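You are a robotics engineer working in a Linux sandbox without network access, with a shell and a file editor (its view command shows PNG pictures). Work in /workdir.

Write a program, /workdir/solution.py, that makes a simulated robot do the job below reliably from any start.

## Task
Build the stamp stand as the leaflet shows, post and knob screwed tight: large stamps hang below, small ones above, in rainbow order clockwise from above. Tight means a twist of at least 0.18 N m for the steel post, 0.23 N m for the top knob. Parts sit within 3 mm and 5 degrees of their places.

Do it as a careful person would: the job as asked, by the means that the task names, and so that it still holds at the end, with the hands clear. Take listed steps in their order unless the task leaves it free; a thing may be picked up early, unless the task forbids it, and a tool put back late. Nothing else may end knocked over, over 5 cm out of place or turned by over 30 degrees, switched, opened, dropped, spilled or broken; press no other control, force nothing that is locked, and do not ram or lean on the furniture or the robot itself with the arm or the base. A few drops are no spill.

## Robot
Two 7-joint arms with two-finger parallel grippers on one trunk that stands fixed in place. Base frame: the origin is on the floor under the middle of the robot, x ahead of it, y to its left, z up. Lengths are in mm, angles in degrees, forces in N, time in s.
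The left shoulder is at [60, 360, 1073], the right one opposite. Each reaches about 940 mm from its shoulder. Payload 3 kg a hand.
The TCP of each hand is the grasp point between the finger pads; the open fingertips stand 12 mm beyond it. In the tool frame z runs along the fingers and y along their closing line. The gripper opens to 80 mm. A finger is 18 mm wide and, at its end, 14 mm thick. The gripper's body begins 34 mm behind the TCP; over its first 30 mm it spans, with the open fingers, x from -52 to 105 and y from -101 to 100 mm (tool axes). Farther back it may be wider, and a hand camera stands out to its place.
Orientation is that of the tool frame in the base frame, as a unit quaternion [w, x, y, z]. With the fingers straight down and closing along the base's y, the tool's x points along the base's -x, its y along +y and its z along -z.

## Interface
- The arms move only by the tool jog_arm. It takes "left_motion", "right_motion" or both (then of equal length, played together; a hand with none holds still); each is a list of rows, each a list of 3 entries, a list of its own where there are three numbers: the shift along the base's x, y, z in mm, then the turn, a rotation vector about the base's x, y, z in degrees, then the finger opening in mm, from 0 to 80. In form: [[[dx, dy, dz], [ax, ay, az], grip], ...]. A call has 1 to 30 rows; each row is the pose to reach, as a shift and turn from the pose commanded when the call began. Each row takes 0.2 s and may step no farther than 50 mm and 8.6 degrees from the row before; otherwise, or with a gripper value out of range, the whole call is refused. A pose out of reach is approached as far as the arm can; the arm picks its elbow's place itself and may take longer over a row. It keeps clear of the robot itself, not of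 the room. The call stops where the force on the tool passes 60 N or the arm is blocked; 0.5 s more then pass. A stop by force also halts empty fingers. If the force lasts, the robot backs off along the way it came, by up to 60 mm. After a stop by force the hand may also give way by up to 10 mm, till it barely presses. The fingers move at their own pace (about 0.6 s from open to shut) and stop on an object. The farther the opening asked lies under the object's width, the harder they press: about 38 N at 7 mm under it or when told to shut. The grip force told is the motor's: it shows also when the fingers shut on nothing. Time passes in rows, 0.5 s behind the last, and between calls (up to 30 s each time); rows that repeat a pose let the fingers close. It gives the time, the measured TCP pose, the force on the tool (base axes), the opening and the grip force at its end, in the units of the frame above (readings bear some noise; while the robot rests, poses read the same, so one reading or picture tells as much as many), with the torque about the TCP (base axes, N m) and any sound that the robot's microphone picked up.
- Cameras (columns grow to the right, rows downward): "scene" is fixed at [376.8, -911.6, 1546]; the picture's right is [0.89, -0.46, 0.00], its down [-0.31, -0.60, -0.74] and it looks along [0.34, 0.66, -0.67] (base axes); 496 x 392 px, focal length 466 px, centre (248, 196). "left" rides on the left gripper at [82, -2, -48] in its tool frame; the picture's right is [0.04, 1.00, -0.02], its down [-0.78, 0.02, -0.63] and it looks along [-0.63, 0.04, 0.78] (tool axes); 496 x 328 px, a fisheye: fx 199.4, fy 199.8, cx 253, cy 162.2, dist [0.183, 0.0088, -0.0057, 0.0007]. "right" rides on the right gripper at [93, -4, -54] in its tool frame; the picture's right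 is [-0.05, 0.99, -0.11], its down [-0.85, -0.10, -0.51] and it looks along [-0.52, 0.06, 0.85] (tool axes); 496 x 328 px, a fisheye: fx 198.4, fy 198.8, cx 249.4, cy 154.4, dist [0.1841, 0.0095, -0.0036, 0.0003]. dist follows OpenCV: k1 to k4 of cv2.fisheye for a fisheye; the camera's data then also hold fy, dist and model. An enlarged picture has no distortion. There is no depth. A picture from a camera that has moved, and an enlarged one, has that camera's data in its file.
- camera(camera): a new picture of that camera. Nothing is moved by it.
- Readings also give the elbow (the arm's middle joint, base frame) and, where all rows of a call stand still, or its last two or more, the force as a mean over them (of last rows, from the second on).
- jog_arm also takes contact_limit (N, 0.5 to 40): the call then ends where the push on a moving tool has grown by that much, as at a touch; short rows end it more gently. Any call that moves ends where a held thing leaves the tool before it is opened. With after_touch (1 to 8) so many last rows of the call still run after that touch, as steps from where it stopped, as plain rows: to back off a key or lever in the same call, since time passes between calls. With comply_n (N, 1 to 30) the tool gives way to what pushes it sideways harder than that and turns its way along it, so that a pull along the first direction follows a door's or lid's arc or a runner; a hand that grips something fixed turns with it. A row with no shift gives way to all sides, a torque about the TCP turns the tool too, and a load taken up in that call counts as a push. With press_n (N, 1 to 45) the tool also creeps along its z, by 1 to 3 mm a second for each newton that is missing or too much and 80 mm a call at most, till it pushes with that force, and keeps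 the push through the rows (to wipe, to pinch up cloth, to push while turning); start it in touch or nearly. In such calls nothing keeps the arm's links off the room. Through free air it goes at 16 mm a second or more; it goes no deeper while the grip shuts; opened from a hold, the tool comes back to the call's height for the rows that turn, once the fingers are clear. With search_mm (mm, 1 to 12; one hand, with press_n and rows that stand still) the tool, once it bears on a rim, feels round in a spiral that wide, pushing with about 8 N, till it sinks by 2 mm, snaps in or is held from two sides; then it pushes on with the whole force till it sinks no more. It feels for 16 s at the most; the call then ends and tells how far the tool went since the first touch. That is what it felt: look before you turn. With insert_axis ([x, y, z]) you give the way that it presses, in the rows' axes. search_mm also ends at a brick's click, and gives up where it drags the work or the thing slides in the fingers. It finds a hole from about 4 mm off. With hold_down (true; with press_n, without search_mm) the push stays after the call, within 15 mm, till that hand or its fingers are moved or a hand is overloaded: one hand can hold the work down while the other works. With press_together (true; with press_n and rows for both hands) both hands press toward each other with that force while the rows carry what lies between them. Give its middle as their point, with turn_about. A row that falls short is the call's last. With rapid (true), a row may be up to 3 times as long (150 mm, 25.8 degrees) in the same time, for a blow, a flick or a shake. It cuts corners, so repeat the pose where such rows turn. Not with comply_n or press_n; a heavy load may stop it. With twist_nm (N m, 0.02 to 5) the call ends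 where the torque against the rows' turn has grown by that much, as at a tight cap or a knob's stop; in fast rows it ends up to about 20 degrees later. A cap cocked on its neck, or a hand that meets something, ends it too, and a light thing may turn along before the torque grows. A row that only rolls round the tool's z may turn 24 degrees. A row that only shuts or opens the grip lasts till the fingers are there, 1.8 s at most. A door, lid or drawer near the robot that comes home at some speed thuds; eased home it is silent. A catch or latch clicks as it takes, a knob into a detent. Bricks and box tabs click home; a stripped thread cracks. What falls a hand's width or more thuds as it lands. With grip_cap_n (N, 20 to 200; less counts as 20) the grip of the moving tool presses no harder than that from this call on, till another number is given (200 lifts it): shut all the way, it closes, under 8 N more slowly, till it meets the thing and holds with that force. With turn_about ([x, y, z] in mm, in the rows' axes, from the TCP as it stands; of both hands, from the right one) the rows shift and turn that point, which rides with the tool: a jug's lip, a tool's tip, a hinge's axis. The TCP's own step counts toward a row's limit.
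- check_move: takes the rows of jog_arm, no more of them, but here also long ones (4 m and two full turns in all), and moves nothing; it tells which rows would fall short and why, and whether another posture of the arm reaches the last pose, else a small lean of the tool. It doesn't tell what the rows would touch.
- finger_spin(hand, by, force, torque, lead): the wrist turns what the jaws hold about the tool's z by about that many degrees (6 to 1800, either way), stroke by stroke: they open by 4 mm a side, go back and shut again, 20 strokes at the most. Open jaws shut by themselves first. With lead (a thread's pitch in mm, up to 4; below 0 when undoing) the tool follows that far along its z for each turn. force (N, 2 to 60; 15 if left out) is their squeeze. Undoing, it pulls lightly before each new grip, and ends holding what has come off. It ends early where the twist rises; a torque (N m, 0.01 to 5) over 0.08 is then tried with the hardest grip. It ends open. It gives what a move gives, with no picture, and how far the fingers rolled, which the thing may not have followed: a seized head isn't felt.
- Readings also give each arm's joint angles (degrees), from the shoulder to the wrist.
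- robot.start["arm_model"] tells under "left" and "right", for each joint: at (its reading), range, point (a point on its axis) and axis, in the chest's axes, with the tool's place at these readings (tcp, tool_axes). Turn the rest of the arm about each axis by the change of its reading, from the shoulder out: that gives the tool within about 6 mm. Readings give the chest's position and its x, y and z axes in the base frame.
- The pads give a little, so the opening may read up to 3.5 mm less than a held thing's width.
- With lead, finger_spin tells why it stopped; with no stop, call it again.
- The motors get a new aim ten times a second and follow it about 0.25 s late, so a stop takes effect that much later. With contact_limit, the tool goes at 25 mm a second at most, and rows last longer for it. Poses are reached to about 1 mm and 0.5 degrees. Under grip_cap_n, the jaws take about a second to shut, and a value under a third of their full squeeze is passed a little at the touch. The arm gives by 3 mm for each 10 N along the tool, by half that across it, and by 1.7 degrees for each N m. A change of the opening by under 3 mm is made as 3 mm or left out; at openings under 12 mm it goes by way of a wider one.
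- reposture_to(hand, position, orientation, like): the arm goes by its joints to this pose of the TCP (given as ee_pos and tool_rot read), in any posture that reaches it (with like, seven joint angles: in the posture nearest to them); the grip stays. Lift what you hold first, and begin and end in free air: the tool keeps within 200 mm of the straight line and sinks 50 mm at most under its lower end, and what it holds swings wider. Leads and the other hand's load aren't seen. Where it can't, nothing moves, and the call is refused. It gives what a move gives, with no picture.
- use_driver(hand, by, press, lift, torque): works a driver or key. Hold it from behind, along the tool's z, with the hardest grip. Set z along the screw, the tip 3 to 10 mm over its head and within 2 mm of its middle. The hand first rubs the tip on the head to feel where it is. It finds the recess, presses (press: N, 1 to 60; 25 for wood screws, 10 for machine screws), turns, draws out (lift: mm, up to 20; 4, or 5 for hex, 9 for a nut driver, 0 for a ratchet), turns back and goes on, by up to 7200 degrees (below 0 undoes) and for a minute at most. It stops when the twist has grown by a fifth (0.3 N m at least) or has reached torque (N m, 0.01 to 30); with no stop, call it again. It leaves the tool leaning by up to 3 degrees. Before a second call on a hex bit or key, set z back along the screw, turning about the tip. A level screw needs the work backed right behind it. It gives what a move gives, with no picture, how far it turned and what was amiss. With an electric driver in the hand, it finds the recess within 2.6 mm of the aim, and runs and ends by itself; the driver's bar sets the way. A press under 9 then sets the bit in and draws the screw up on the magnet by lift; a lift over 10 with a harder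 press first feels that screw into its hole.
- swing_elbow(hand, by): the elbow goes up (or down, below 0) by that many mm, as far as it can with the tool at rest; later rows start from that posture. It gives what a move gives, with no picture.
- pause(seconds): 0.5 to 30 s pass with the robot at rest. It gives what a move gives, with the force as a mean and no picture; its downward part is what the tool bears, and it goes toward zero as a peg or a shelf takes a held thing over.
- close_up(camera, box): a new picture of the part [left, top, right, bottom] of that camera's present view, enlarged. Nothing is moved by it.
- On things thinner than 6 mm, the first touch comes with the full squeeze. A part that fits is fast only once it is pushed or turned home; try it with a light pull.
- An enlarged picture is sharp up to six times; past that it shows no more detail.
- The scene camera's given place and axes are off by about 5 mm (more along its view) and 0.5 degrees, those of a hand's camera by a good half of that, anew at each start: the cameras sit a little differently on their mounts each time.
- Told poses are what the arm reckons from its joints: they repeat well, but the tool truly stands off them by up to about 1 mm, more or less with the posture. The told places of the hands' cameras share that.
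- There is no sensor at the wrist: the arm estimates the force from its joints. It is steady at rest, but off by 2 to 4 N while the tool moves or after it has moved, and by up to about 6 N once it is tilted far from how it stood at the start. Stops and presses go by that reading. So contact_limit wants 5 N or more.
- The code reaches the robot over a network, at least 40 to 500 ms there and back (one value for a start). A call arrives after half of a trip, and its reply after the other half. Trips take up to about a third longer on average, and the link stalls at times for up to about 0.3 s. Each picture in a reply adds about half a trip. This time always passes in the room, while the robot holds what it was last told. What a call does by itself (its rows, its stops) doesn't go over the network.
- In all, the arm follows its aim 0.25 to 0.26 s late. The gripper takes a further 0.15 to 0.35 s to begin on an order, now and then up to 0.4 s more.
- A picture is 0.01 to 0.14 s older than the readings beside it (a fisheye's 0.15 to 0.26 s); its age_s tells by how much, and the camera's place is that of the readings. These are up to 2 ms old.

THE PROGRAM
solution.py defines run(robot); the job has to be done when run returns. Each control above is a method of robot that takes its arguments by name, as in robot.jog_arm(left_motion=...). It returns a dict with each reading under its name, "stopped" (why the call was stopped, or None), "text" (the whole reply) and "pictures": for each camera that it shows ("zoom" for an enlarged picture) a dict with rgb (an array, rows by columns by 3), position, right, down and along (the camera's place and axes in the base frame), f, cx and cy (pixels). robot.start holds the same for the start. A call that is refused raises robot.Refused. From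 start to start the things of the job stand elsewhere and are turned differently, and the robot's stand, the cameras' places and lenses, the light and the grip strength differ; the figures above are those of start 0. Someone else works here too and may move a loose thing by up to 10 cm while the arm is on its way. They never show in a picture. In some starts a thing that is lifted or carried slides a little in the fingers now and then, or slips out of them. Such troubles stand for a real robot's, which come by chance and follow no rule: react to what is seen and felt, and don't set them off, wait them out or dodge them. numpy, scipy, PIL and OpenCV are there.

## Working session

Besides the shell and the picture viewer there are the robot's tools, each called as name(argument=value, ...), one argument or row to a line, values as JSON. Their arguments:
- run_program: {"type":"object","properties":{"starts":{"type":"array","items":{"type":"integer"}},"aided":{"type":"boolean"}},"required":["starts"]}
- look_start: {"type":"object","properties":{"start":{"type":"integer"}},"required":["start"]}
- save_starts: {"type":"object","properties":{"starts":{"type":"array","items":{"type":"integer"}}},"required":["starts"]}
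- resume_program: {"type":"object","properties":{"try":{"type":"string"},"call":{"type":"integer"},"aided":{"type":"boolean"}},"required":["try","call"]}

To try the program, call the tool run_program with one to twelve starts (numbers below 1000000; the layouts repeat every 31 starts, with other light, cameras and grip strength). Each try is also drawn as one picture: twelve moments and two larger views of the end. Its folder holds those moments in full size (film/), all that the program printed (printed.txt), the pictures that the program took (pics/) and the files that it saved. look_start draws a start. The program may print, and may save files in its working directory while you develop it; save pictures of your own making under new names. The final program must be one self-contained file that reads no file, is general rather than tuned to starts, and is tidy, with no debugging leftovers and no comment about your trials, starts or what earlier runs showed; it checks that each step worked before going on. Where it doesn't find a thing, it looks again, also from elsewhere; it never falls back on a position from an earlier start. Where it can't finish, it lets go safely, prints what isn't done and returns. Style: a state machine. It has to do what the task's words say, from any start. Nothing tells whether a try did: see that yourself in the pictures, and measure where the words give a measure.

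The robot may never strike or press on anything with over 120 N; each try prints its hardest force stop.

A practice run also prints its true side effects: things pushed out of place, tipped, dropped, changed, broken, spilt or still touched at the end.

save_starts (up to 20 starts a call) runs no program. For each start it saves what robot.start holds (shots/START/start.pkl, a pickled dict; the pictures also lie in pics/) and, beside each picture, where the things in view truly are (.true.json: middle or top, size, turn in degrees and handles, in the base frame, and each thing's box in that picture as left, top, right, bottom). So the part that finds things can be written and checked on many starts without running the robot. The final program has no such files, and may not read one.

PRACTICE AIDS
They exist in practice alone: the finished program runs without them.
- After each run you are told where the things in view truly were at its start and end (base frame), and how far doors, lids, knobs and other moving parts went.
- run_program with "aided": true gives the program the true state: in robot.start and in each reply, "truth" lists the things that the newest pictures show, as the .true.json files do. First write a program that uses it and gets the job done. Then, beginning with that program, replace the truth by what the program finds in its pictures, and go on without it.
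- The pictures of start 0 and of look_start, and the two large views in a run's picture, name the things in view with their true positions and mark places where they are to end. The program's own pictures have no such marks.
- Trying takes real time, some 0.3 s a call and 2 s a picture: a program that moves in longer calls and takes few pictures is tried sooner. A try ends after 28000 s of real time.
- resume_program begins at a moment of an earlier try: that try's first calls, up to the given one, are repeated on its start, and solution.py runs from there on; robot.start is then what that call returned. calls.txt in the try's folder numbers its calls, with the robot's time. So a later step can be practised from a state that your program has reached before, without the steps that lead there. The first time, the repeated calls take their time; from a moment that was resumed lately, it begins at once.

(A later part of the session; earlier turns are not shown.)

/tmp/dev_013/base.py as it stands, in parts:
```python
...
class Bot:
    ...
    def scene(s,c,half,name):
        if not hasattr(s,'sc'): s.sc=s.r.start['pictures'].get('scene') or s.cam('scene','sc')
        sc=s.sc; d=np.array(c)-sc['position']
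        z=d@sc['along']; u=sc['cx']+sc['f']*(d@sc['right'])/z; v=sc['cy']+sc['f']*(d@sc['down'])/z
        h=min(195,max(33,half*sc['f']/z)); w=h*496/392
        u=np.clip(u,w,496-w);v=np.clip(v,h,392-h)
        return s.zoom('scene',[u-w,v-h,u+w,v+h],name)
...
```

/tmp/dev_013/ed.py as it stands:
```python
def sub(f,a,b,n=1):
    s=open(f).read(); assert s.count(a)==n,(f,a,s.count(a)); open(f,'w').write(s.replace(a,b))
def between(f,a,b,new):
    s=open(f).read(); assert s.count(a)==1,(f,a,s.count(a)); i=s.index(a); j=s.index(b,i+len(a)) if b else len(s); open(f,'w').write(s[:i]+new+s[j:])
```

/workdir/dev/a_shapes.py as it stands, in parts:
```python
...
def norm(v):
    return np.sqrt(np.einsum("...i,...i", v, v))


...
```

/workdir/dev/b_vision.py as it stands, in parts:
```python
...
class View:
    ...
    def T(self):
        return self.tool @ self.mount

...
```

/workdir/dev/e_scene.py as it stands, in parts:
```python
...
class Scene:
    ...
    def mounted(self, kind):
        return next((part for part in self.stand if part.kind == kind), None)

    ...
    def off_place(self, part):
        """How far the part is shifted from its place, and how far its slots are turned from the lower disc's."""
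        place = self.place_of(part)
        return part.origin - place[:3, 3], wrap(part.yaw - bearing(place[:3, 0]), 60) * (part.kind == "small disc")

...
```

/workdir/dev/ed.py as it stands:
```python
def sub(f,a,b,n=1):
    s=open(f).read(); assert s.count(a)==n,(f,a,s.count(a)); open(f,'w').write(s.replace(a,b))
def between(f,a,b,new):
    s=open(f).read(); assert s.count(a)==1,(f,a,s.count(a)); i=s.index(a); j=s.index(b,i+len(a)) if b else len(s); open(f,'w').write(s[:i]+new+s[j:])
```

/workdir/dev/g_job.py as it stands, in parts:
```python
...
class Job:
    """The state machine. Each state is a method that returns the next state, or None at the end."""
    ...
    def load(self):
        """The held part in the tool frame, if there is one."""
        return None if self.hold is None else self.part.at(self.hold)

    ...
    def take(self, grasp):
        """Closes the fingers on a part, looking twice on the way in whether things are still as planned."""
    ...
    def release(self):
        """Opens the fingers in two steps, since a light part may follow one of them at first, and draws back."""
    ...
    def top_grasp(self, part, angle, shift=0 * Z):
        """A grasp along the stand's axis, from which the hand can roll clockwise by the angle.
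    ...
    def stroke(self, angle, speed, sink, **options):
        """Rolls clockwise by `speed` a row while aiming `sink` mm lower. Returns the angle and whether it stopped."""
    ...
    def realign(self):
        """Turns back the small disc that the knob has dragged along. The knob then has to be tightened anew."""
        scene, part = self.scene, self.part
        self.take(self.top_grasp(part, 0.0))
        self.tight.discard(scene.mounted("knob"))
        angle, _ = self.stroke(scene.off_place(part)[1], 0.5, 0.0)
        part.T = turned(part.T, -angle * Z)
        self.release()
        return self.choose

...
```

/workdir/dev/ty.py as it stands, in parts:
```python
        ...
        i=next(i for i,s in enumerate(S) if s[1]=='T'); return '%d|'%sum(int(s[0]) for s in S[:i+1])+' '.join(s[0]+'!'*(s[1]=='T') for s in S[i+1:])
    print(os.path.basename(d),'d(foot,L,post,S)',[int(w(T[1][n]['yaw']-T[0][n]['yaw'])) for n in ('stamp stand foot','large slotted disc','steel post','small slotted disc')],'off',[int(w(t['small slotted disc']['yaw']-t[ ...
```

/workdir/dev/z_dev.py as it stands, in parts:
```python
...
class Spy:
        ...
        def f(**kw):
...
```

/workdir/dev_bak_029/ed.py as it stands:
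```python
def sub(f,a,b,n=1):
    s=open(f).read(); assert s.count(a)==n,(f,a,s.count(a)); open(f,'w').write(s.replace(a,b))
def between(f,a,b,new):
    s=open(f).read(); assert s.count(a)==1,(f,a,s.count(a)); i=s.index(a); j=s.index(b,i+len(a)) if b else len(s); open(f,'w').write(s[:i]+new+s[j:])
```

View /workdir/runs/032_start45/film.png

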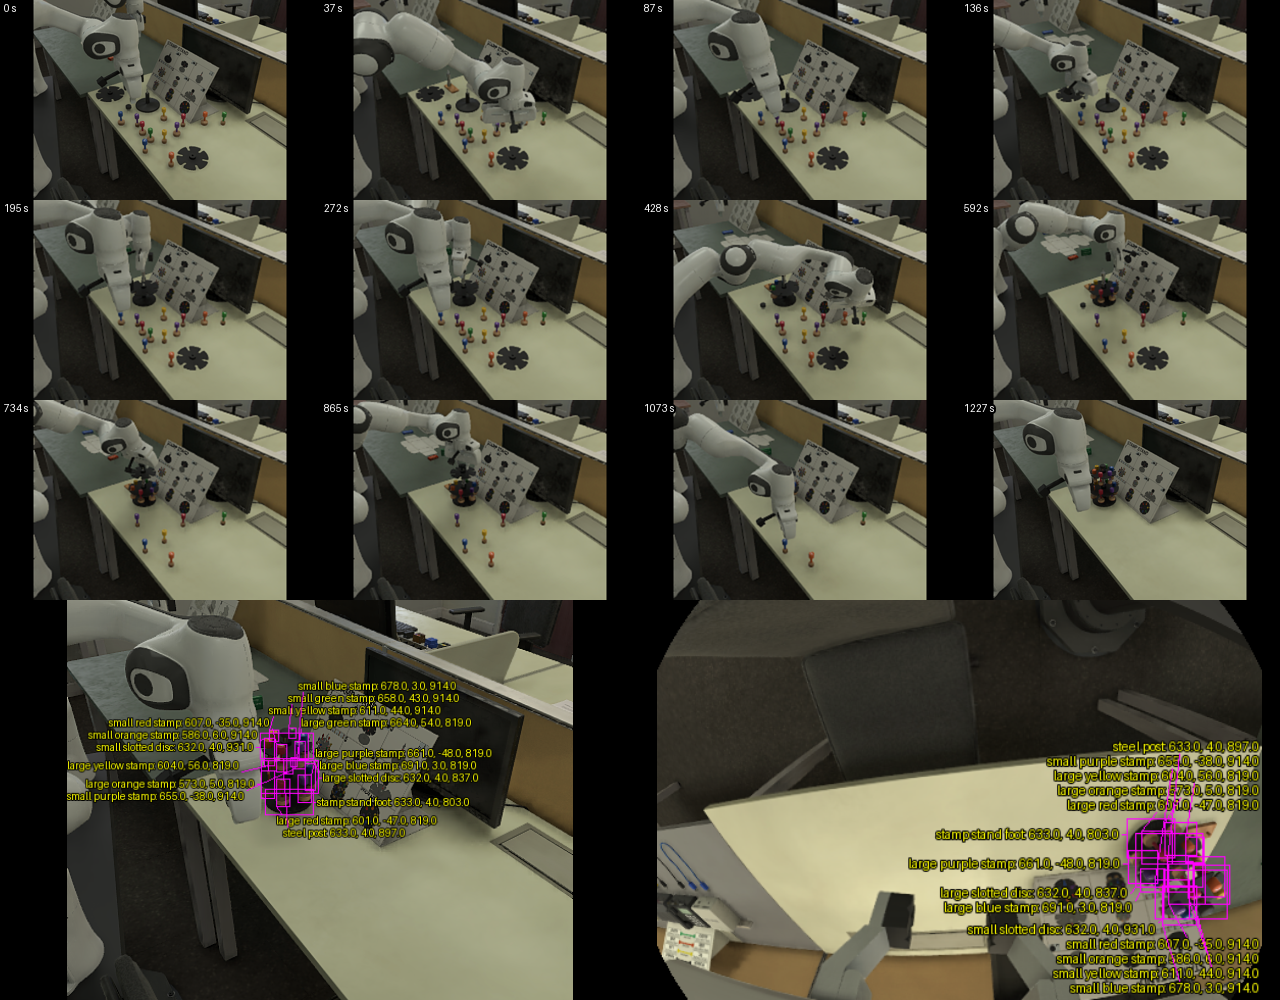

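```bash
cd /workdir/dev && cat > chk.py <<'E'
"""chk.py RUNPAT : end state from the last truth"""
import pickle,glob,sys,os,numpy as np
R=("red","orange","yellow","green","blue","purple")
w=lambda x,p=360:(x+p/2)%p-p/2
for d in sorted(glob.glob('/workdir/runs/'+sys.argv[1])):
    fs=sorted(glob.glob(d+'/v_*')); v=pickle.load(open(fs[-1],'rb')); T=v['truth']; s=v['state']['parts'][0]['scale']
    out=[]; a0=None
    for size,rad in (('large',84),('small',70)):
        c=T[size+' slotted disc']; e=[]
        for i,col in enumerate(R):
            t=T[f'{size} {col} stamp']; dd=np.subtract(t['centre'],c['centre'])[:2]; b=np.degrees(np.arctan2(dd[1],dd[0]))
            if i==0: a=b-w(b-c['yaw']-30,60); a0=a if a0 is None else a0
            want=(rad-21.6)*s*np.array([np.cos(np.radians(a-60*i)),np.sin(np.radians(a-60*i))])
            e.append('%.1f%s'%(np.linalg.norm(dd-want),'/%d'%t['tilt'] if t['tilt']>1 else ''))
        out.append(' '.join(e))
    foot=[pickle.load(open(f,'rb'))['truth'].get('stamp stand foot') for f in fs]; ns=[int(f[-8:-4]) for f in fs]
    mv=[(n,int(np.linalg.norm(np.subtract(b['centre'],a_['centre'])))) for n,a_,b in zip(ns[1:],foot,foot[1:]) if a_ and np.linalg.norm(np.subtract(b['centre'],a_['centre']))>6]
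    print(os.path.basename(d),' | '.join(out),'tiers %.0f'%w(a-a0),'foot moves',mv)
E
python3 chk.py '032_*'; python3 ty.py '032_*'
```

```text
032_start155 1.5 1.2 1.3 1.0 0.9 1.3 | 1.0 0.3 0.3 2.1 1.3 1.1 tiers 0 foot moves [(168, 15)]
032_start156 0.4 1.7 1.8 0.4 0.8 0.6 | 0.8 0.9 1.0 0.8 1.5 1.0 tiers 0 foot moves []
032_start157 0.5 1.1 1.7 2.0 1.7 0.7 | 1.0 0.6 1.5 0.1 1.5 1.5 tiers 0 foot moves []
032_start158 0.7 1.7 1.1 1.6 0.8 1.0 | 2.0 1.7 0.4 2.3 1.9 0.7 tiers 0 foot moves []
032_start159 1.1 0.9 1.5 1.3 1.2 1.9 | 1.5 0.9 0.9 1.6 0.1 1.4 tiers 0 foot moves []
032_start160 1.0 1.0 2.1 1.6 1.9 0.7 | 1.5 0.6 2.0 1.1 0.6 2.3 tiers -1 foot moves []
032_start161 1.4 2.0 1.0 0.8 1.3 1.7 | 1.0 0.8 1.4 1.0 1.4 0.4 tiers -4 foot moves [(162, 9)]
032_start162 0.9 2.0 1.4 1.5 1.4 0.8 | 1.2 1.4 1.2 1.1 1.5 1.7 tiers -1 foot moves []
032_start163 1.4 2.0 2.3 1.4 1.5 1.3 | 2.0 1.9 2.3 1.4 0.3 2.1 tiers 0 foot moves []
032_start164 1.1 1.1 0.9 2.0 1.7 1.9 | 1.0 1.1 0.1 1.3 1.3 1.1 tiers -1 foot moves [(163, 12)]
032_start45 0.8 1.5 1.0 0.9 1.5 1.3 | 0.6 0.7 1.4 1.4 0.8 1.4 tiers 0 foot moves [(100, 59)]
032_start75 1.2 0.9 0.9 1.1 0.9 1.3 | 1.0 1.8 1.1 0.6 1.8 1.0 tiers 0 foot moves [(194, 9)]
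032_start155 d(foot,L,post,S) [0, 0, 0, 0] off [0, 0] post 1700|1! 72 knob 139|30 240 270 270 270 270 213! 30 51! 30 201! 30 15! 1!
032_start156 d(foot,L,post,S) [0, 0, 0, 1] off [-1, 0] post 1755|1! 71 knob 2441|1!
032_start157 d(foot,L,post,S) [0, 0, 1, 0] off [0, 0] post 1319|1! 71 knob 1987|2!
032_start158 d(foot,L,post,S) [-1, -1, 0, 0] off [0, 1] post 1204|1! 71 knob 1937|30 240 244! 7! 1!
032_start159 d(foot,L,post,S) [0, 0, 0, 0] off [0, 0] post 1751|1! 71 knob 1832|1!
032_start160 d(foot,L,post,S) [0, 0, 0, 0] off [-1, -1] post 1375|1! 71 knob 1801|1!
032_start161 d(foot,L,post,S) [0, 0, -4, -3] off [0, -3] post 1209|6! 2! 71 knob 1979|1! -3 1! 1! -3 1! 1! -3 1! 1!
032_start162 d(foot,L,post,S) [0, 0, 0, -1] off [0, -1] post 1243|1! 71 knob 2256|10! 1!
032_start163 d(foot,L,post,S) [0, 0, 0, 0] off [0, 0] post 1651|1! 71 knob 1613|30 239 4! 30 66! 1!
032_start164 d(foot,L,post,S) [0, 0, 0, 0] off [-1, -1] post 1292|3! 71 knob 2005|1!
032_start45 d(foot,L,post,S) [0, 0, 0, 0] off [0, 0] post 1585|0! 72 knob 2560|1!
032_start75 d(foot,L,post,S) [-1, 0, 0, 0] off [0, 0] post 1406|2! 71 knob 1636|30 240 80! 30 39! 30 132! 3!
```

```bash
cd /workdir/dev && grep -n 'REALIGN' ../runs/032_start161/log.txt; cat lg; W=170 ./lg 032_start161 478 530 a | grep -v 'stand \|CHECK' | cut -c1-150 | head -70
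```

```text
467: 475   849 REALIGN small disc right
506: 510   898 REALIGN small disc right
545: 545   947 REALIGN small disc right
#!/bin/bash
# lg run from to [all]
awk -v a=$2 -v b=$3 '$1>=a && $1<=b' /workdir/runs/$1/log.txt | { [ -n "$4" ] && cat || grep -v '     \. '; } | sed -e 's/; the c.*//' -e 's/\.0\([],)]\)/\1/g' -e "s/np.float64//;s/('contact_limit', /(cl /;s/ (left hand)//;s/ (right hand)//;s/the force on the tool changed by as much as was asked/force/;s/the torque grew by the amount asked/twist/;s/  */ /g;s/, /,/g;s/'//g" | cut -c1-${W:-210}
 480 857 . r 8 (cl 10) [720.1,-56.4,970.8] F [-0.1,-0.9,-3] Mz -0.23 gap 42.2 0.2 q [16 38 11 79 -8 64 4] 
 483 860 . r 5 (cl 10) [719.9,-56.6,946.9] F [0.4,-0.3,0.1] Mz -0.07 gap 42.2 0.0 q [16 40 11 80 -8 62 4] 
 484 861 . r 1 [720,-56.7,947.1] F [0.3,-0.6,0] Mz -0.04 gap 29.4 48.9 q [16 40 11 80 -8 62 4] 
 485 864 . r 11 [720.1,-56.7,947.1] F [-0.6,0.5,-0.2] Mz -0.19 gap 29.1 48.7 q [16 40 12 80 -8 62 1] 
 485 864 stroke [-4. 0. 0.] {} -> -3 False 
 486 866 . r 1 [720.1,-56.7,947.1] F [-0.7,0.3,-0.4] Mz -0.09 gap 33.3 0.1 q [16 40 12 80 -8 62 1] 
 487 867 . r 1 [720.1,-56.7,947.1] F [-0.7,0.2,-0.4] Mz -0.1 gap 41.3 0.1 q [16 40 12 80 -8 62 1] 
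 488 869 . r 7 [720.1,-56.2,1007.1] F [-0.8,0.7,-0.3] Mz -0.18 gap 41.3 0.1 q [16 37 12 76 -8 69 0] 
 488 869 CHOOSE small disc right
 488 869 SCREW knob right
 490 874 . r 24 [720.5,-57.1,1027.5] F [-0.2,0.7,-1.7] Mz -0.16 gap 44.2 0.0 q [ -3 42 41 73 -27 75 -167] 
 493 878 . r 8 (cl 10) [719.7,-56.9,991.9] F [0.9,-0.4,-1.2] Mz -0.14 gap 44.2 0.2 q [ -3 43 40 76 -28 70 -166] 
 496 881 . r 5 (cl 10) [719,-56.9,968.2] F [-2,-1.5,-0.4] Mz 0.01 gap 44.2 0.0 q [ -3 44 40 78 -29 68 -166] 
 497 883 . r 1 [719.5,-58,968.6] F [0.4,-4,-0.5] Mz 0.0 gap 30.1 49.1 q [ -4 44 40 78 -29 67 -166] 
 497 883 RUN_DOWN knob right
 498 884 ! r 30 (twist_nm,0.33) [719.5,-58,968.6] F [-1,-2.7,0.1] Mz -0.3 gap 30.1 48.5 q [ -4 44 40 79 -29 67 -165] stopped in row 4: twist
 498 884 stroke [270. 3. 6.] {twist_nm: 0.33} -> 1 True 
 498 884 TIGHTEN knob right
 499 885 . r 1 [719.5,-57.9,968.5] F [-1.1,-1.9,-0.7] Mz 0.0 gap 44.2 0.0 q [ -4 44 40 79 -29 67 -165] 
 500 886 . r 1 [719.5,-58,968.5] F [-2.3,-2,-0.7] Mz -0.03 gap 44.2 0.0 q [ -4 44 40 79 -29 67 -166] 
 501 887 . r 1 [719.2,-56.7,968.7] F [-2,-0.7,-0.4] Mz 0.02 gap 44.2 0.0 q [ -3 44 40 78 -29 68 -165] 
 502 888 . r 1 [719.8,-57.6,969] F [-1.1,-3.7,-0.6] Mz 0.07 gap 30.1 48.8 q [ -3 44 40 78 -29 68 -165] 
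 503 890 ! r 23 (twist_nm,0.33) [719.8,-57.6,968.9] F [-1.1,-1.9,-0.3] Mz -0.05 gap 30.1 49.6 q [ -3 44 39 78 -29 67 -165] stopped in row 4: twist
 503 890 stroke [30. 2. 6.] {twist_nm: 0.33} -> 1 True 
 503 890 LET_GO knob right
 504 891 . r 1 [719.7,-57.6,968.9] F [-1.7,-1.5,-0.8] Mz 0.13 gap 34.2 0.0 q [ -3 44 40 78 -29 67 -165] 
 505 892 . r 1 [719.8,-57.6,968.9] F [-1.8,-1.6,-0.8] Mz 0.12 gap 42.2 0.0 q [ -3 44 40 78 -29 67 -165] 
 506 894 . r 7 [719.4,-57.1,1028.5] F [-0.9,-1,-1.9] Mz -0.26 gap 42.2 0.1 q [ -3 41 41 74 -27 74 -166] 
 506 894 REMEASURE knob right
 508 897 . r 11 [759.2,-114.3,1048.9] F [0.8,0.3,-1.4] Mz 0.06 gap 42.2 0.0 q [ 2 41 27 66 -17 77 -97] 
 510 898 lower -3.2 err [ 0.1 0.5 -0.3] tilt 0 yaw -174.0 dyaw -0.0
 510 898 CHOOSE knob right
 510 898 REALIGN small disc right
 512 902 . r 14 [719.8,-56.2,1006.8] F [0.3,0.2,0.8] Mz -0.12 gap 42.2 0.0 q [16 36 12 76 -7 68 4] 
 515 906 . r 8 (cl 10) [719.8,-56.8,971.1] F [0.9,-0.6,-0.2] Mz -0.05 gap 42.2 0.1 q [16 38 11 79 -8 64 4] 
 518 909 . r 5 (cl 10) [720.1,-56.5,946.4] F [-0.6,0.3,-1.2] Mz -0.09 gap 42.2 0.0 q [16 40 11 80 -8 62 4] 
 519 910 . r 1 [720.1,-56.2,947] F [-0.7,0.6,-1] Mz -0.1 gap 29.4 49.4 q [16 40 11 80 -8 62 4] 
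 520 913 . r 10 [720.2,-56.2,947] F [-0.5,0.1,-1] Mz -0.27 gap 29.1 49.3 q [16 40 12 80 -8 62 1] 
 520 913 stroke [-3. 0. 0.] {} -> -3 False 
 521 914 . r 1 [720.2,-56.2,947] F [-0.5,-0.2,-1] Mz -0.15 gap 33.0 0.1 q [16 40 12 80 -8 62 1] 
 522 916 . r 1 [720.2,-56.2,947] F [-0.6,-0.2,-1.1] Mz -0.16 gap 41.0 0.0 q [16 40 12 80 -8 62 1] 
 523 918 . r 6 [719.8,-56.4,1007.1] F [0.1,-1.3,-1] Mz -0.09 gap 41.0 0.1 q [16 36 12 76 -8 68 1] 
 523 918 CHOOSE small disc right
 523 918 SCREW knob right
 525 923 . r 24 [720.1,-57,1028] F [1.2,-1.2,-2.1] Mz -0.14 gap 44.2 0.0 q [ -3 42 41 73 -27 74 -167] 
 528 927 . r 8 (cl 10) [719.4,-57.2,991.5] F [0.3,1.5,-3] Mz -0.19 gap 44.2 0.1 q [ -3 43 40 76 -28 70 -166] 
```

```bash
cd /workdir/dev && cat > /tmp/e.py <<'E'
from ed import *
sub('g_job.py','''        angle, _ = self.stroke(scene.off_place(part)[1], 0.5, 0.0)
''','''        angle, _ = self.stroke(scene.off_place(part)[1], 0.5, 6.0)
''')
E
PYTHONPATH=. python3 /tmp/e.py; ls ../runs/032_start161/st_047*; sed -n '474,477p' ../runs/032_start161/calls.txt | cut -c1-150; ./mk resume=032_start161/st_0475.pkl TRUTH_LOOKS=True STOP_CALL=550 STOP_TIME=3000
```

```text
../runs/032_start161/st_0475.pkl
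474 849.0 s pause
475 849.2 s close_up
476 849.7 s check_move
477 853.1 s jog_arm
```

resume_program(
  try="032_start161",
  call=475,
  aided=true,
)

```text
start 161: the program ran to its end; ended at 949 s after 76 calls; force stops 0; side effects: none; picture: runs/033_start161/film.png
truly, at the start (base frame, mm): stamp stand foot middle [710.0, -58.0, 804.0], turned -93.0 degrees; large slotted disc middle [597.0, 144.0, 757.0], turned -89.0 degrees; large red stamp middle [761.0, -241.0, 785.0], turned -68.0 degrees; large orange stamp middle [938.0, -293.0, 785.0], turned -135.0 degrees; large yellow stamp middle [693.0, -217.0, 785.0], turned -59.0 degrees; large green stamp middle [706.0, -274.0, 785.0], turned 173.0 degrees; large blue stamp middle [824.0, -243.0, 785.0], turned -82.0 degrees; large purple stamp middle [683.0, -376.0, 785.0], turned 130.0 degrees; small slotted disc middle [707.0, -531.0, 757.0], turned 35.0 degrees; small red stamp middle [873.0, -330.0, 785.0], turned -101.0 degrees; small orange stamp middle [609.0, -22.0, 785.0], turned -159.0 degrees; small yellow stamp middle [774.0, -361.0, 785.0], turned 64.0 degrees; small green stamp middle [734.0, 92.0, 785.0], turned 51.0 degrees; small blue stamp middle [582.0, -212.0, 785.0], turned 115.0 degrees; small purple stamp middle [580.0, -101.0, 785.0], turned 39.0 degrees; steel post middle [736.0, 208.0, 816.0], turned 91.0 degrees
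truly, at the end (base frame, mm): stamp stand foot middle [719.0, -57.0, 804.0], turned -161.0 degrees; large slotted disc middle [720.0, -56.0, 839.0], turned -174.0 degrees; large red stamp middle [725.0, -117.0, 821.0], turned 52.0 degrees; large orange stamp middle [670.0, -92.0, 821.0], turned -124.0 degrees; large yellow stamp middle [664.0, -31.0, 821.0], turned -157.0 degrees; large green stamp middle [714.0, 6.0, 821.0], turned 113.0 degrees; large blue stamp middle [769.0, -19.0, 821.0], turned 158.0 degrees; large purple stamp middle [776.0, -81.0, 821.0], turned -158.0 degrees; small slotted disc middle [719.0, -56.0, 937.0], turned 63.0 degrees; small red stamp middle [873.0, -330.0, 785.0], turned -101.0 degrees; small orange stamp middle [609.0, -22.0, 785.0], turned -159.0 degrees; small yellow stamp middle [774.0, -361.0, 785.0], turned 64.0 degrees; small green stamp middle [734.0, 92.0, 785.0], turned 51.0 degrees; small blue stamp middle [582.0, -212.0, 785.0], turned 115.0 degrees; small purple stamp middle [580.0, -101.0, 785.0], turned 39.0 degrees; steel post middle [719.0, -57.0, 902.0], turned -148.0 degrees
```

```bash
cd /workdir/dev && W=230 ./lg 033_start161 475 560 a | grep -B1 'stroke\|lower' | grep -v '^--' | cut -c1-230
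```

```text
 485 864 . r 11 [720.4,-56.3,947] F [2.2,0.6,-0.3] Mz -0.25 gap 29.1 48.7 q [16 39 12 80 -8 61 1] 
 486 864 stroke [-4. 0. 6.] {} -> -3 False [(st,[720,-58,804],-161),(la,[720,-57,839],-174),(st,[720,-58,902],-147),(sm,[720,-57,937],63)]
 499 884 ! r 30 (twist_nm,0.33) [719.9,-57.6,968.1] F [-0.9,-2.4,1.5] Mz -0.4 gap 30.1 49.4 q [ -3 44 40 78 -29 68 -165] stopped in row 4: twist
 500 884 stroke [270. 3. 6.] {twist_nm: 0.33} -> 1 True [(st,[720,-58,804],-161),(la,[720,-57,839],-174),(st,[720,-58,902],-148),(sm,[720,-57,937],62)]
 505 890 ! r 23 (twist_nm,0.33) [719.3,-57.1,968.4] F [-0.2,0.7,1.4] Mz -0.17 gap 30.1 49.0 q [ -4 44 40 78 -29 67 -165] stopped in row 4: twist
 506 890 stroke [30. 2. 6.] {twist_nm: 0.33} -> 1 True [(st,[719,-57,804],-161),(la,[720,-56,839],-174),(st,[719,-57,902],-148),(sm,[719,-56,937],62)]
 513 898 stand small disc True 0.93 el 0.73 moved [ 0.1 0.9 -0.3] 0.5 err [ 0.3 0. -0.1] tilt 0 yaw 62.0 dyaw -0.1
 513 898 lower -4.1 err [-0.8 0.1 -0. ] tilt 0 yaw -174.0 dyaw 0.0
 523 914 . r 12 [720.3,-55.8,946.5] F [3.7,2.2,-0.5] Mz -0.12 gap 29.1 48.8 q [16 40 12 80 -9 62 0] 
 524 914 stroke [-4. 0. 6.] {} -> -4 False [(st,[719,-57,804],-161),(la,[720,-56,839],-174),(st,[719,-57,902],-148),(sm,[719,-56,937],63)]
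 537 934 ! r 30 (twist_nm,0.33) [719.1,-57.3,968.2] F [0.8,0,-0.8] Mz -0.34 gap 30.1 48.9 q [ -3 44 40 78 -29 68 -164] stopped in row 4: twist
 538 934 stroke [270. 3. 6.] {twist_nm: 0.33} -> 1 True [(st,[719,-57,804],-161),(la,[720,-56,839],-174),(st,[719,-57,902],-148),(sm,[719,-56,937],63)]
 543 940 ! r 23 (twist_nm,0.33) [719.6,-57,969] F [0,0.2,-0.4] Mz -0.28 gap 30.1 49.2 q [ -4 44 40 78 -29 68 -165] stopped in row 4: twist
 544 940 stroke [30. 2. 6.] {twist_nm: 0.33} -> 1 True [(st,[719,-57,804],-161),(la,[720,-56,839],-174),(st,[719,-57,902],-148),(sm,[719,-56,937],62)]
 551 949 stand small disc True 0.93 el 0.73 moved [ 0.2 1.2 -0.3] -0.2 err [ 0.2 0.3 -0. ] tilt 0 yaw 63.0 dyaw -1.0
 551 949 lower -3.9 err [-0.6 0.3 -0. ] tilt 0 yaw -174.0 dyaw -0.1
```

```bash
cd /workdir/dev && cat > x8.py <<'E'
def realign(job):
    scene, part = job.scene, job.part
    job.take(job.top_grasp(part, 0.0))
    for a, sp, sink in ((-4, 4, 6), (-4, 4, 6), (-7, 3.5, 6), (-7, 1, 6), (-12, 3, 6), (-20, 3, 6)):
        job.stroke(a, sp, sink)
    job.release()
    return None
Job.realign = realign
E
./mk resume=032_start161/st_0475.pkl TRUTH_LOOKS=True STOP_CALL=550 STOP_TIME=3000 x8.py
```

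```text
(no output)
```

resume_program(
  try="032_start161",
  call=475,
  aided=true,
)

```text
start 161: the program ran to its end; ended at 878 s after 24 calls; force stops 0; side effects: stamp post was turned back after it was tightened; picture: runs/034_start161/film.png
truly, at the start (base frame, mm): stamp stand foot middle [710.0, -58.0, 804.0], turned -93.0 degrees; large slotted disc middle [597.0, 144.0, 757.0], turned -89.0 degrees; large red stamp middle [761.0, -241.0, 785.0], turned -68.0 degrees; large orange stamp middle [938.0, -293.0, 785.0], turned -135.0 degrees; large yellow stamp middle [693.0, -217.0, 785.0], turned -59.0 degrees; large green stamp middle [706.0, -274.0, 785.0], turned 173.0 degrees; large blue stamp middle [824.0, -243.0, 785.0], turned -82.0 degrees; large purple stamp middle [683.0, -376.0, 785.0], turned 130.0 degrees; small slotted disc middle [707.0, -531.0, 757.0], turned 35.0 degrees; small red stamp middle [873.0, -330.0, 785.0], turned -101.0 degrees; small orange stamp middle [609.0, -22.0, 785.0], turned -159.0 degrees; small yellow stamp middle [774.0, -361.0, 785.0], turned 64.0 degrees; small green stamp middle [734.0, 92.0, 785.0], turned 51.0 degrees; small blue stamp middle [582.0, -212.0, 785.0], turned 115.0 degrees; small purple stamp middle [580.0, -101.0, 785.0], turned 39.0 degrees; steel post middle [736.0, 208.0, 816.0], turned 91.0 degrees
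truly, at the end (base frame, mm): stamp stand foot middle [720.0, -58.0, 804.0], turned -161.0 degrees; large slotted disc middle [720.0, -57.0, 839.0], turned -173.0 degrees; large red stamp middle [727.0, -118.0, 821.0], turned 53.0 degrees; large orange stamp middle [671.0, -93.0, 821.0], turned -123.0 degrees; large yellow stamp middle [664.0, -33.0, 821.0], turned -156.0 degrees; large green stamp middle [713.0, 4.0, 821.0], turned 114.0 degrees; large blue stamp middle [769.0, -19.0, 821.0], turned 159.0 degrees; large purple stamp middle [777.0, -82.0, 821.0], turned -157.0 degrees; small slotted disc middle [719.0, -57.0, 937.0], turned 101.0 degrees; small red stamp middle [873.0, -330.0, 785.0], turned -101.0 degrees; small orange stamp middle [609.0, -22.0, 785.0], turned -159.0 degrees; small yellow stamp middle [774.0, -361.0, 785.0], turned 64.0 degrees; small green stamp middle [734.0, 92.0, 785.0], turned 51.0 degrees; small blue stamp middle [582.0, -212.0, 785.0], turned 115.0 degrees; small purple stamp middle [580.0, -101.0, 785.0], turned 39.0 degrees; steel post middle [720.0, -58.0, 902.0], turned -110.0 degrees
```

```bash
cd /workdir/dev && W=230 ./lg 034_start161 475 560 a | grep -B1 'stroke\|lower' | grep -v '^--' | cut -c1-230
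```

```text
 485 862 . r 4 [720.4,-56.5,946.8] F [2.7,3.1,0.5] Mz -0.22 gap 29.1 49.2 q [16 40 12 80 -8 62 1] 
 486 862 stroke [-4 4 6] {} -> -4 False [(st,[720,-58,804],-161),(la,[720,-57,839],-174),(st,[720,-58,902],-147),(sm,[720,-57,937],63)]
 487 864 . r 4 [720.2,-56.5,946.6] F [2,3.7,-1.8] Mz -0.22 gap 28.5 48.9 q [15 40 12 80 -9 62 -3] 
 488 864 stroke [-4 4 6] {} -> -5 False [(st,[720,-58,804],-161),(la,[720,-57,839],-174),(st,[720,-58,902],-147),(sm,[720,-57,937],63)]
 489 866 . r 5 [720.2,-56.3,946.1] F [-1.9,3,-2.4] Mz -0.13 gap 27.5 48.8 q [ 14 40 14 80 -10 62 -10] 
 490 866 stroke [-7. 4. 6.] {} -> -7 False [(st,[720,-58,804],-161),(la,[720,-57,839],-174),(st,[720,-58,902],-147),(sm,[720,-57,937],63)]
 491 868 . r 10 [720,-56.4,946] F [-0.9,4.1,-0.4] Mz -0.32 gap 27.5 48.7 q [ 14 40 15 80 -11 62 -16] 
 492 868 stroke [-7 1 6] {} -> -6 False [(st,[720,-58,804],-161),(la,[720,-57,839],-173),(st,[720,-58,902],-142),(sm,[719,-57,937],68)]
 493 870 . r 7 [719.8,-56.5,946.1] F [-1.2,4.2,0.4] Mz -0.32 gap 27.5 48.8 q [ 12 40 17 80 -12 62 -27] 
 494 870 stroke [-12 3 6] {} -> -12 False [(st,[720,-58,804],-161),(la,[720,-57,839],-173),(st,[720,-58,902],-130),(sm,[719,-57,937],81)]
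 495 873 . r 10 [719.4,-56.6,946] F [-1.1,2.6,-0.7] Mz -0.11 gap 27.5 48.5 q [ 10 40 20 80 -15 62 -46] 
 496 873 stroke [-20 3 6] {} -> -20 False [(st,[720,-58,804],-161),(la,[720,-57,839],-173),(st,[720,-58,902],-110),(sm,[719,-57,937],101)]
```

```bash
cd /workdir/dev && grep -l REALIGN ../runs/*/log.txt; python3 ty.py '02[345]_*' | awk '{print $1,$2,$3,$4,$5,$6,$7,$8,$9}' | grep -v '\[0, 0, 0, 0\]' ; cat > x8.py <<'E'
def realign(job):
    scene, part = job.scene, job.part
    job.take(job.top_grasp(part, 0.0))
    for a, sp, sink in ((-4, 4, 6), (-4, 4, 6), (-7, 3.5, 6), (-7, 1, 6), (-3, 1, 6)):
        job.stroke(a, sp, sink)
    job.release()
    job.tight.discard(scene.mounted("knob"))
    Job.remeasure = lambda job: None
    return job.choose
Job.realign = realign
E
./mk resume=032_start161/st_0475.pkl TRUTH_LOOKS=True STOP_CALL=560 STOP_TIME=3000 x8.py
```

```text
../runs/030_start124/log.txt
../runs/032_start161/log.txt
../runs/033_start161/log.txt
023_start13 d(foot,L,post,S) [0, 0, 0, -1] off [2, 1]
023_start15 d(foot,L,post,S) [1, 0, 1, 1] off [1, 2]
023_start2 d(foot,L,post,S) [-78, -78, -78, -77] off [1, 2]
023_start3 d(foot,L,post,S) [0, 0, 1, 0] off [1, 1]
023_start31 d(foot,L,post,S) [-1, 0, 0, 0] off [2, 2]
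023_start4 d(foot,L,post,S) [-1, -1, -3, -1] off [1, 1]
023_start5 d(foot,L,post,S) [0, 0, -1, 0] off [1, 1]
023_start6 d(foot,L,post,S) [-1, -1, -2, -2] off [2, 1]
023_start7 d(foot,L,post,S) [0, 0, 0, -1] off [2, 1]
023_start8 d(foot,L,post,S) [0, -1, -1, -1] off [1, 1]
024_start33 d(foot,L,post,S) [0, 0, 1, 0] off [0, 0]
024_start40 d(foot,L,post,S) [-1, -1, -1, -3] off [0, -2]
024_start42 d(foot,L,post,S) [1, 1, 0, 0] off [1, 0]
024_start46 d(foot,L,post,S) [0, 0, 1, 0] off [1, 1]
024_start62 d(foot,L,post,S) [-1, -1, -1, -1] off [0, 0]
025_start64 d(foot,L,post,S) [1, 0, 0, 1] off [-1, 0]
025_start70 d(foot,L,post,S) [0, 0, 0, 1] off [-1, 0]
025_start75 d(foot,L,post,S) [0, 0, -1, -8] off [0, -8]
025_start77 d(foot,L,post,S) [-1, 0, 0, 0] off [0, 0]
```

resume_program(
  try="032_start161",
  call=475,
  aided=true,
)

```text
start 161: the program ran to its end; ended at 905 s after 48 calls; force stops 0; side effects: none; picture: runs/035_start161/film.png
truly, at the start (base frame, mm): stamp stand foot middle [710.0, -58.0, 804.0], turned -93.0 degrees; large slotted disc middle [597.0, 144.0, 757.0], turned -89.0 degrees; large red stamp middle [761.0, -241.0, 785.0], turned -68.0 degrees; large orange stamp middle [938.0, -293.0, 785.0], turned -135.0 degrees; large yellow stamp middle [693.0, -217.0, 785.0], turned -59.0 degrees; large green stamp middle [706.0, -274.0, 785.0], turned 173.0 degrees; large blue stamp middle [824.0, -243.0, 785.0], turned -82.0 degrees; large purple stamp middle [683.0, -376.0, 785.0], turned 130.0 degrees; small slotted disc middle [707.0, -531.0, 757.0], turned 35.0 degrees; small red stamp middle [873.0, -330.0, 785.0], turned -101.0 degrees; small orange stamp middle [609.0, -22.0, 785.0], turned -159.0 degrees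; small yellow stamp middle [774.0, -361.0, 785.0], turned 64.0 degrees; small green stamp middle [734.0, 92.0, 785.0], turned 51.0 degrees; small blue stamp middle [582.0, -212.0, 785.0], turned 115.0 degrees; small purple stamp middle [580.0, -101.0, 785.0], turned 39.0 degrees; steel post middle [736.0, 208.0, 816.0], turned 91.0 degrees
truly, at the end (base frame, mm): stamp stand foot middle [720.0, -58.0, 804.0], turned -160.0 degrees; large slotted disc middle [720.0, -58.0, 839.0], turned -173.0 degrees; large red stamp middle [727.0, -118.0, 821.0], turned 53.0 degrees; large orange stamp middle [671.0, -94.0, 821.0], turned -122.0 degrees; large yellow stamp middle [664.0, -34.0, 821.0], turned -155.0 degrees; large green stamp middle [713.0, 4.0, 821.0], turned 114.0 degrees; large blue stamp middle [768.0, -19.0, 821.0], turned 159.0 degrees; large purple stamp middle [777.0, -82.0, 821.0], turned -157.0 degrees; small slotted disc middle [719.0, -57.0, 937.0], turned 70.0 degrees; small red stamp middle [873.0, -330.0, 785.0], turned -101.0 degrees; small orange stamp middle [609.0, -22.0, 785.0], turned -159.0 degrees; small yellow stamp middle [774.0, -361.0, 785.0], turned 64.0 degrees; small green stamp middle [734.0, 92.0, 785.0], turned 51.0 degrees; small blue stamp middle [582.0, -212.0, 785.0], turned 115.0 degrees; small purple stamp middle [580.0, -101.0, 785.0], turned 39.0 degrees; steel post middle [720.0, -58.0, 902.0], turned -141.0 degrees
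```

```bash
cd /workdir/dev && W=230 ./lg 035_start161 475 560 a | grep -B1 'stroke\|lower' | grep -v '^--' | cut -c1-230
```

```text
 485 862 . r 4 [721,-56.1,946.3] F [2.2,1.9,-1.8] Mz -0.08 gap 29.1 49.0 q [16 40 12 80 -8 62 1] 
 486 862 stroke [-4 4 6] {} -> -4 False [(st,[720,-58,804],-161),(la,[720,-57,839],-174),(st,[720,-58,902],-147),(sm,[720,-57,937],63)]
 487 864 . r 4 [721,-56.1,946.1] F [2.3,4.1,-0.7] Mz -0.13 gap 28.8 49.2 q [15 40 12 79 -9 62 -3] 
 488 864 stroke [-4 4 6] {} -> -4 False [(st,[720,-58,804],-161),(la,[720,-57,839],-174),(st,[720,-58,902],-147),(sm,[720,-57,937],63)]
 489 866 . r 5 [720.8,-56.2,945.6] F [0,3.7,-0.2] Mz 0.07 gap 27.5 49.1 q [ 14 40 14 80 -10 62 -10] 
 490 866 stroke [-7. 4. 6.] {} -> -7 False [(st,[720,-58,804],-161),(la,[720,-57,839],-174),(st,[720,-58,902],-147),(sm,[720,-57,937],63)]
 491 869 . r 10 [720.3,-56.3,945.5] F [-0.7,5.7,0.8] Mz -0.15 gap 27.5 48.9 q [ 14 40 15 80 -11 62 -16] 
 492 869 stroke [-7 1 6] {} -> -6 False [(st,[719,-58,804],-161),(la,[720,-57,839],-173),(st,[719,-58,902],-142),(sm,[719,-57,937],69)]
 493 871 . r 6 [720.4,-56.6,945.5] F [-2.8,4.2,0.7] Mz -0.29 gap 27.5 49.0 q [ 13 40 15 80 -11 62 -19] 
 494 871 stroke [-3 1 6] {} -> -3 False [(st,[720,-58,804],-160),(la,[720,-58,839],-173),(st,[720,-58,902],-139),(sm,[719,-58,937],72)]
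 513 894 ! r 30 (twist_nm,0.33) [719.5,-58.2,967.9] F [1.1,-1.4,-2] Mz -0.31 gap 30.1 49.7 q [ -4 44 40 78 -29 68 -163] stopped in row 4: twist
 514 894 stroke [270. 3. 6.] {twist_nm: 0.33} -> 2 True [(st,[720,-58,804],-160),(la,[720,-58,839],-173),(st,[720,-58,902],-141),(sm,[719,-57,937],70)]
 519 900 ! r 23 (twist_nm,0.33) [719.3,-58.5,969.1] F [2.4,-0.3,-1.7] Mz -0.4 gap 30.1 49.2 q [ -4 44 40 79 -29 67 -165] stopped in row 4: twist
 520 900 stroke [30. 2. 6.] {twist_nm: 0.33} -> 1 True [(st,[720,-58,804],-160),(la,[720,-58,839],-173),(st,[720,-58,902],-142),(sm,[719,-57,937],69)]
```

```bash
cd /workdir/dev && cat > /tmp/e.py <<'E'
from ed import *
sub('g_job.py','''        """Turns back the small disc that the knob has dragged along. The knob then has to be tightened anew."""
        scene, part = self.scene, self.part
        self.take(self.top_grasp(part, 0.0))
''','''        """Turns back the small disc that the knob has dragged along. The knob then has to be tightened anew.

        The hub doesn't follow a grip on its corners, so it is gripped from another side each time.
        """
        scene, part = self.scene, self.part
        self.take(self.top_grasp(part, 30.0 * self.corrections[self.realign, part]))
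''')
sub('g_job.py','''self.stroke(scene.off_place(part)[1], 0.5, 6.0)''','''self.stroke(scene.off_place(part)[1], 1.0, 6.0)''')
E
PYTHONPATH=. python3 /tmp/e.py; ./mk resume=032_start161/st_0475.pkl TRUTH_LOOKS=True STOP_CALL=590 STOP_TIME=3000
```

```text
(no output)
```

resume_program(
  try="032_start161",
  call=475,
  aided=true,
)

```text
start 161: the program ran to its end; ended at 1032 s after 124 calls; force stops 0; side effects: none; picture: runs/036_start161/film.png
truly, at the start (base frame, mm): stamp stand foot middle [710.0, -58.0, 804.0], turned -93.0 degrees; large slotted disc middle [597.0, 144.0, 757.0], turned -89.0 degrees; large red stamp middle [761.0, -241.0, 785.0], turned -68.0 degrees; large orange stamp middle [938.0, -293.0, 785.0], turned -135.0 degrees; large yellow stamp middle [693.0, -217.0, 785.0], turned -59.0 degrees; large green stamp middle [706.0, -274.0, 785.0], turned 173.0 degrees; large blue stamp middle [824.0, -243.0, 785.0], turned -82.0 degrees; large purple stamp middle [683.0, -376.0, 785.0], turned 130.0 degrees; small slotted disc middle [707.0, -531.0, 757.0], turned 35.0 degrees; small red stamp middle [873.0, -330.0, 785.0], turned -101.0 degrees; small orange stamp middle [609.0, -22.0, 785.0], turned -159.0 degrees; small yellow stamp middle [774.0, -361.0, 785.0], turned 64.0 degrees; small green stamp middle [734.0, 92.0, 785.0], turned 51.0 degrees; small blue stamp middle [582.0, -212.0, 785.0], turned 115.0 degrees; small purple stamp middle [580.0, -101.0, 785.0], turned 39.0 degrees; steel post middle [736.0, 208.0, 816.0], turned 91.0 degrees
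truly, at the end (base frame, mm): stamp stand foot middle [720.0, -57.0, 804.0], turned -161.0 degrees; large slotted disc middle [720.0, -57.0, 839.0], turned -174.0 degrees; large red stamp middle [726.0, -117.0, 821.0], turned 52.0 degrees; large orange stamp middle [670.0, -92.0, 821.0], turned -123.0 degrees; large yellow stamp middle [664.0, -32.0, 821.0], turned -156.0 degrees; large green stamp middle [714.0, 5.0, 821.0], turned 113.0 degrees; large blue stamp middle [769.0, -19.0, 821.0], turned 159.0 degrees; large purple stamp middle [776.0, -82.0, 821.0], turned -158.0 degrees; small slotted disc middle [719.0, -57.0, 937.0], turned 64.0 degrees; small red stamp middle [721.0, -103.0, 919.0], turned 5.0 degrees; small orange stamp middle [680.0, -83.0, 919.0], turned -114.0 degrees; small yellow stamp middle [677.0, -34.0, 919.0], turned 37.0 degrees; small green stamp middle [716.0, -10.0, 919.0], turned 1.0 degrees; small blue stamp middle [582.0, -212.0, 785.0], turned 115.0 degrees; small purple stamp middle [580.0, -101.0, 785.0], turned 39.0 degrees; steel post middle [720.0, -57.0, 902.0], turned -147.0 degrees
```

```bash
cd /workdir/dev && W=230 ./lg 036_start161 475 600 a | grep -B1 'stroke\|lower' | grep -v '^--' | cut -c1-200
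```

```text
 485 863 . r 7 [719.9,-56.3,947] F [-1.4,-0.1,0.8] Mz -0.47 gap 27.5 49.0 q [ 14 40 14 80 -10 61 -12] 
 486 863 stroke [-4. 1. 6.] {} -> -3 False [(st,[720,-58,804],-161),(la,[720,-57,839],-174),(st,[720,-58,902],-146),(sm,[720,-57,937],65)]
 499 882 ! r 30 (twist_nm,0.33) [719.8,-57.5,967.6] F [0,-0.4,-1.5] Mz -0.37 gap 30.4 48.9 q [ -4 44 40 79 -29 67 -165] stopped in row 4: twist
 500 882 stroke [270. 3. 6.] {twist_nm: 0.33} -> 1 True [(st,[720,-58,804],-161),(la,[720,-57,839],-174),(st,[720,-57,902],-147),(sm,[720,-57,937],64)]
 505 888 ! r 23 (twist_nm,0.33) [719.7,-57.4,968.4] F [1.3,-1.2,-1.7] Mz -0.37 gap 30.1 49.0 q [ -3 44 40 78 -29 68 -165] stopped in row 4: twist
 506 888 stroke [30. 2. 6.] {twist_nm: 0.33} -> 1 True [(st,[720,-57,804],-161),(la,[720,-57,839],-174),(st,[720,-57,902],-147),(sm,[719,-57,937],64)]
 513 897 stand small disc True 0.93 el 0.73 moved [ 0.7 0.8 -0.3] 0.5 err [ 0.7 1. -0.3] tilt 0 yaw 64.0 dyaw -0.6
 513 897 lower -2.6 err [ 0. 0.7 -0.3] tilt 0 yaw -174.0 dyaw 0.0
```

```bash
cd /workdir/dev && cat > /tmp/p.py <<'E'
import pickle,glob,sys,os,numpy as np
R=("red","orange","yellow","green","blue","purple")
w=lambda x,p=360:(x+p/2)%p-p/2
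E={'large':[],'small':[]}; D={'large':[],'small':[]}
for d in sorted(glob.glob('/workdir/runs/032_*')+glob.glob('/workdir/runs/02[345]_*')):
    fs=sorted(glob.glob(d+'/v_*'))
    if not fs: continue
    v=pickle.load(open(fs[-1],'rb')); T=v['truth']; s=v['state']['parts'][0]['scale']
    if not T or 'built' not in open(d+'/printed.txt').read(): continue
    for size,rad in (('large',84),('small',70)):
        c=T[size+' slotted disc']; D[size].append(np.linalg.norm(np.subtract(c['centre'],T['stamp stand foot']['centre'])[:2]))
        for i,col in enumerate(R):
            t=T[f'{size} {col} stamp']; dd=np.subtract(t['centre'],c['centre'])[:2]; b=np.degrees(np.arctan2(dd[1],dd[0])); r=np.linalg.norm(dd)
            E[size].append((r-(rad-21.6)*s, r*np.radians(w(b-c['yaw']-30,60)), t['tilt']))
for k in E:
    a=np.array(E[k]); print(k,len(a),'mean',a.mean(0).round(2),'sd',a.std(0).round(2),'min',a.min(0).round(1),'max',a.max(0).round(1),'disc off',np.mean(D[k]).round(2),max(D[k]))
    print(np.histogram(a[:,0],np.arange(-3,4.1,.5))[0], np.histogram(a[:,1],np.arange(-3,4.1,.5))[0])
E
python3 /tmp/p.py; ls ../start0 ../start0/pics; cat ../start0/pics/000_scene.json | head -c 600
```

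```text
large 252 mean [-0.5   0.53  0.  ] sd [0.7  0.96 0.  ] min [-2.  -1.9  0. ] max [1.7 2.8 0. ] disc off 0.76 1.4142135623730951
[ 0  0 16 42 82 54 37 15  5  1  0  0  0  0] [ 0  0  6 14 21 34 37 56 44 29  9  2  0  0]
small 252 mean [-0.33  0.1   0.  ] sd [0.81 0.85 0.  ] min [-1.9 -2.5  0. ] max [1.8 2.3 0. ] disc off 0.89 1.4142135623730951
[ 0  0 11 49 57 54 36 22 19  4  0  0  0  0] [ 0  2  7 14 40 48 60 43 30  5  3  0  0  0]
../start0:
pics

../start0/pics:
000_left.json
000_left.png
000_right.json
000_right.png
000_scene.json
000_scene.png
{"position": [376.8, -911.6, 1546.0], "right": [0.8896, -0.4567, 0.0], "down": [-0.3064, -0.5968, -0.7416], "along": [0.3387, 0.6597, -0.6709], "f": 466.5, "cx": 248.0, "cy": 196.0, "age_s": 0.019}
```

View /workdir/start0/pics/000_scene.png

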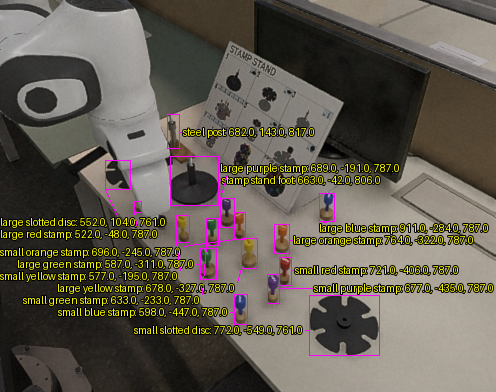

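```bash
cd /workdir/dev && cp -r /workdir/dev /workdir/dev_bak_036 && ./mk STOP_TIME=2600 && df -h /workdir | tail -1
```

```text
/dev/vda        252G   16G   66G  20% /
```

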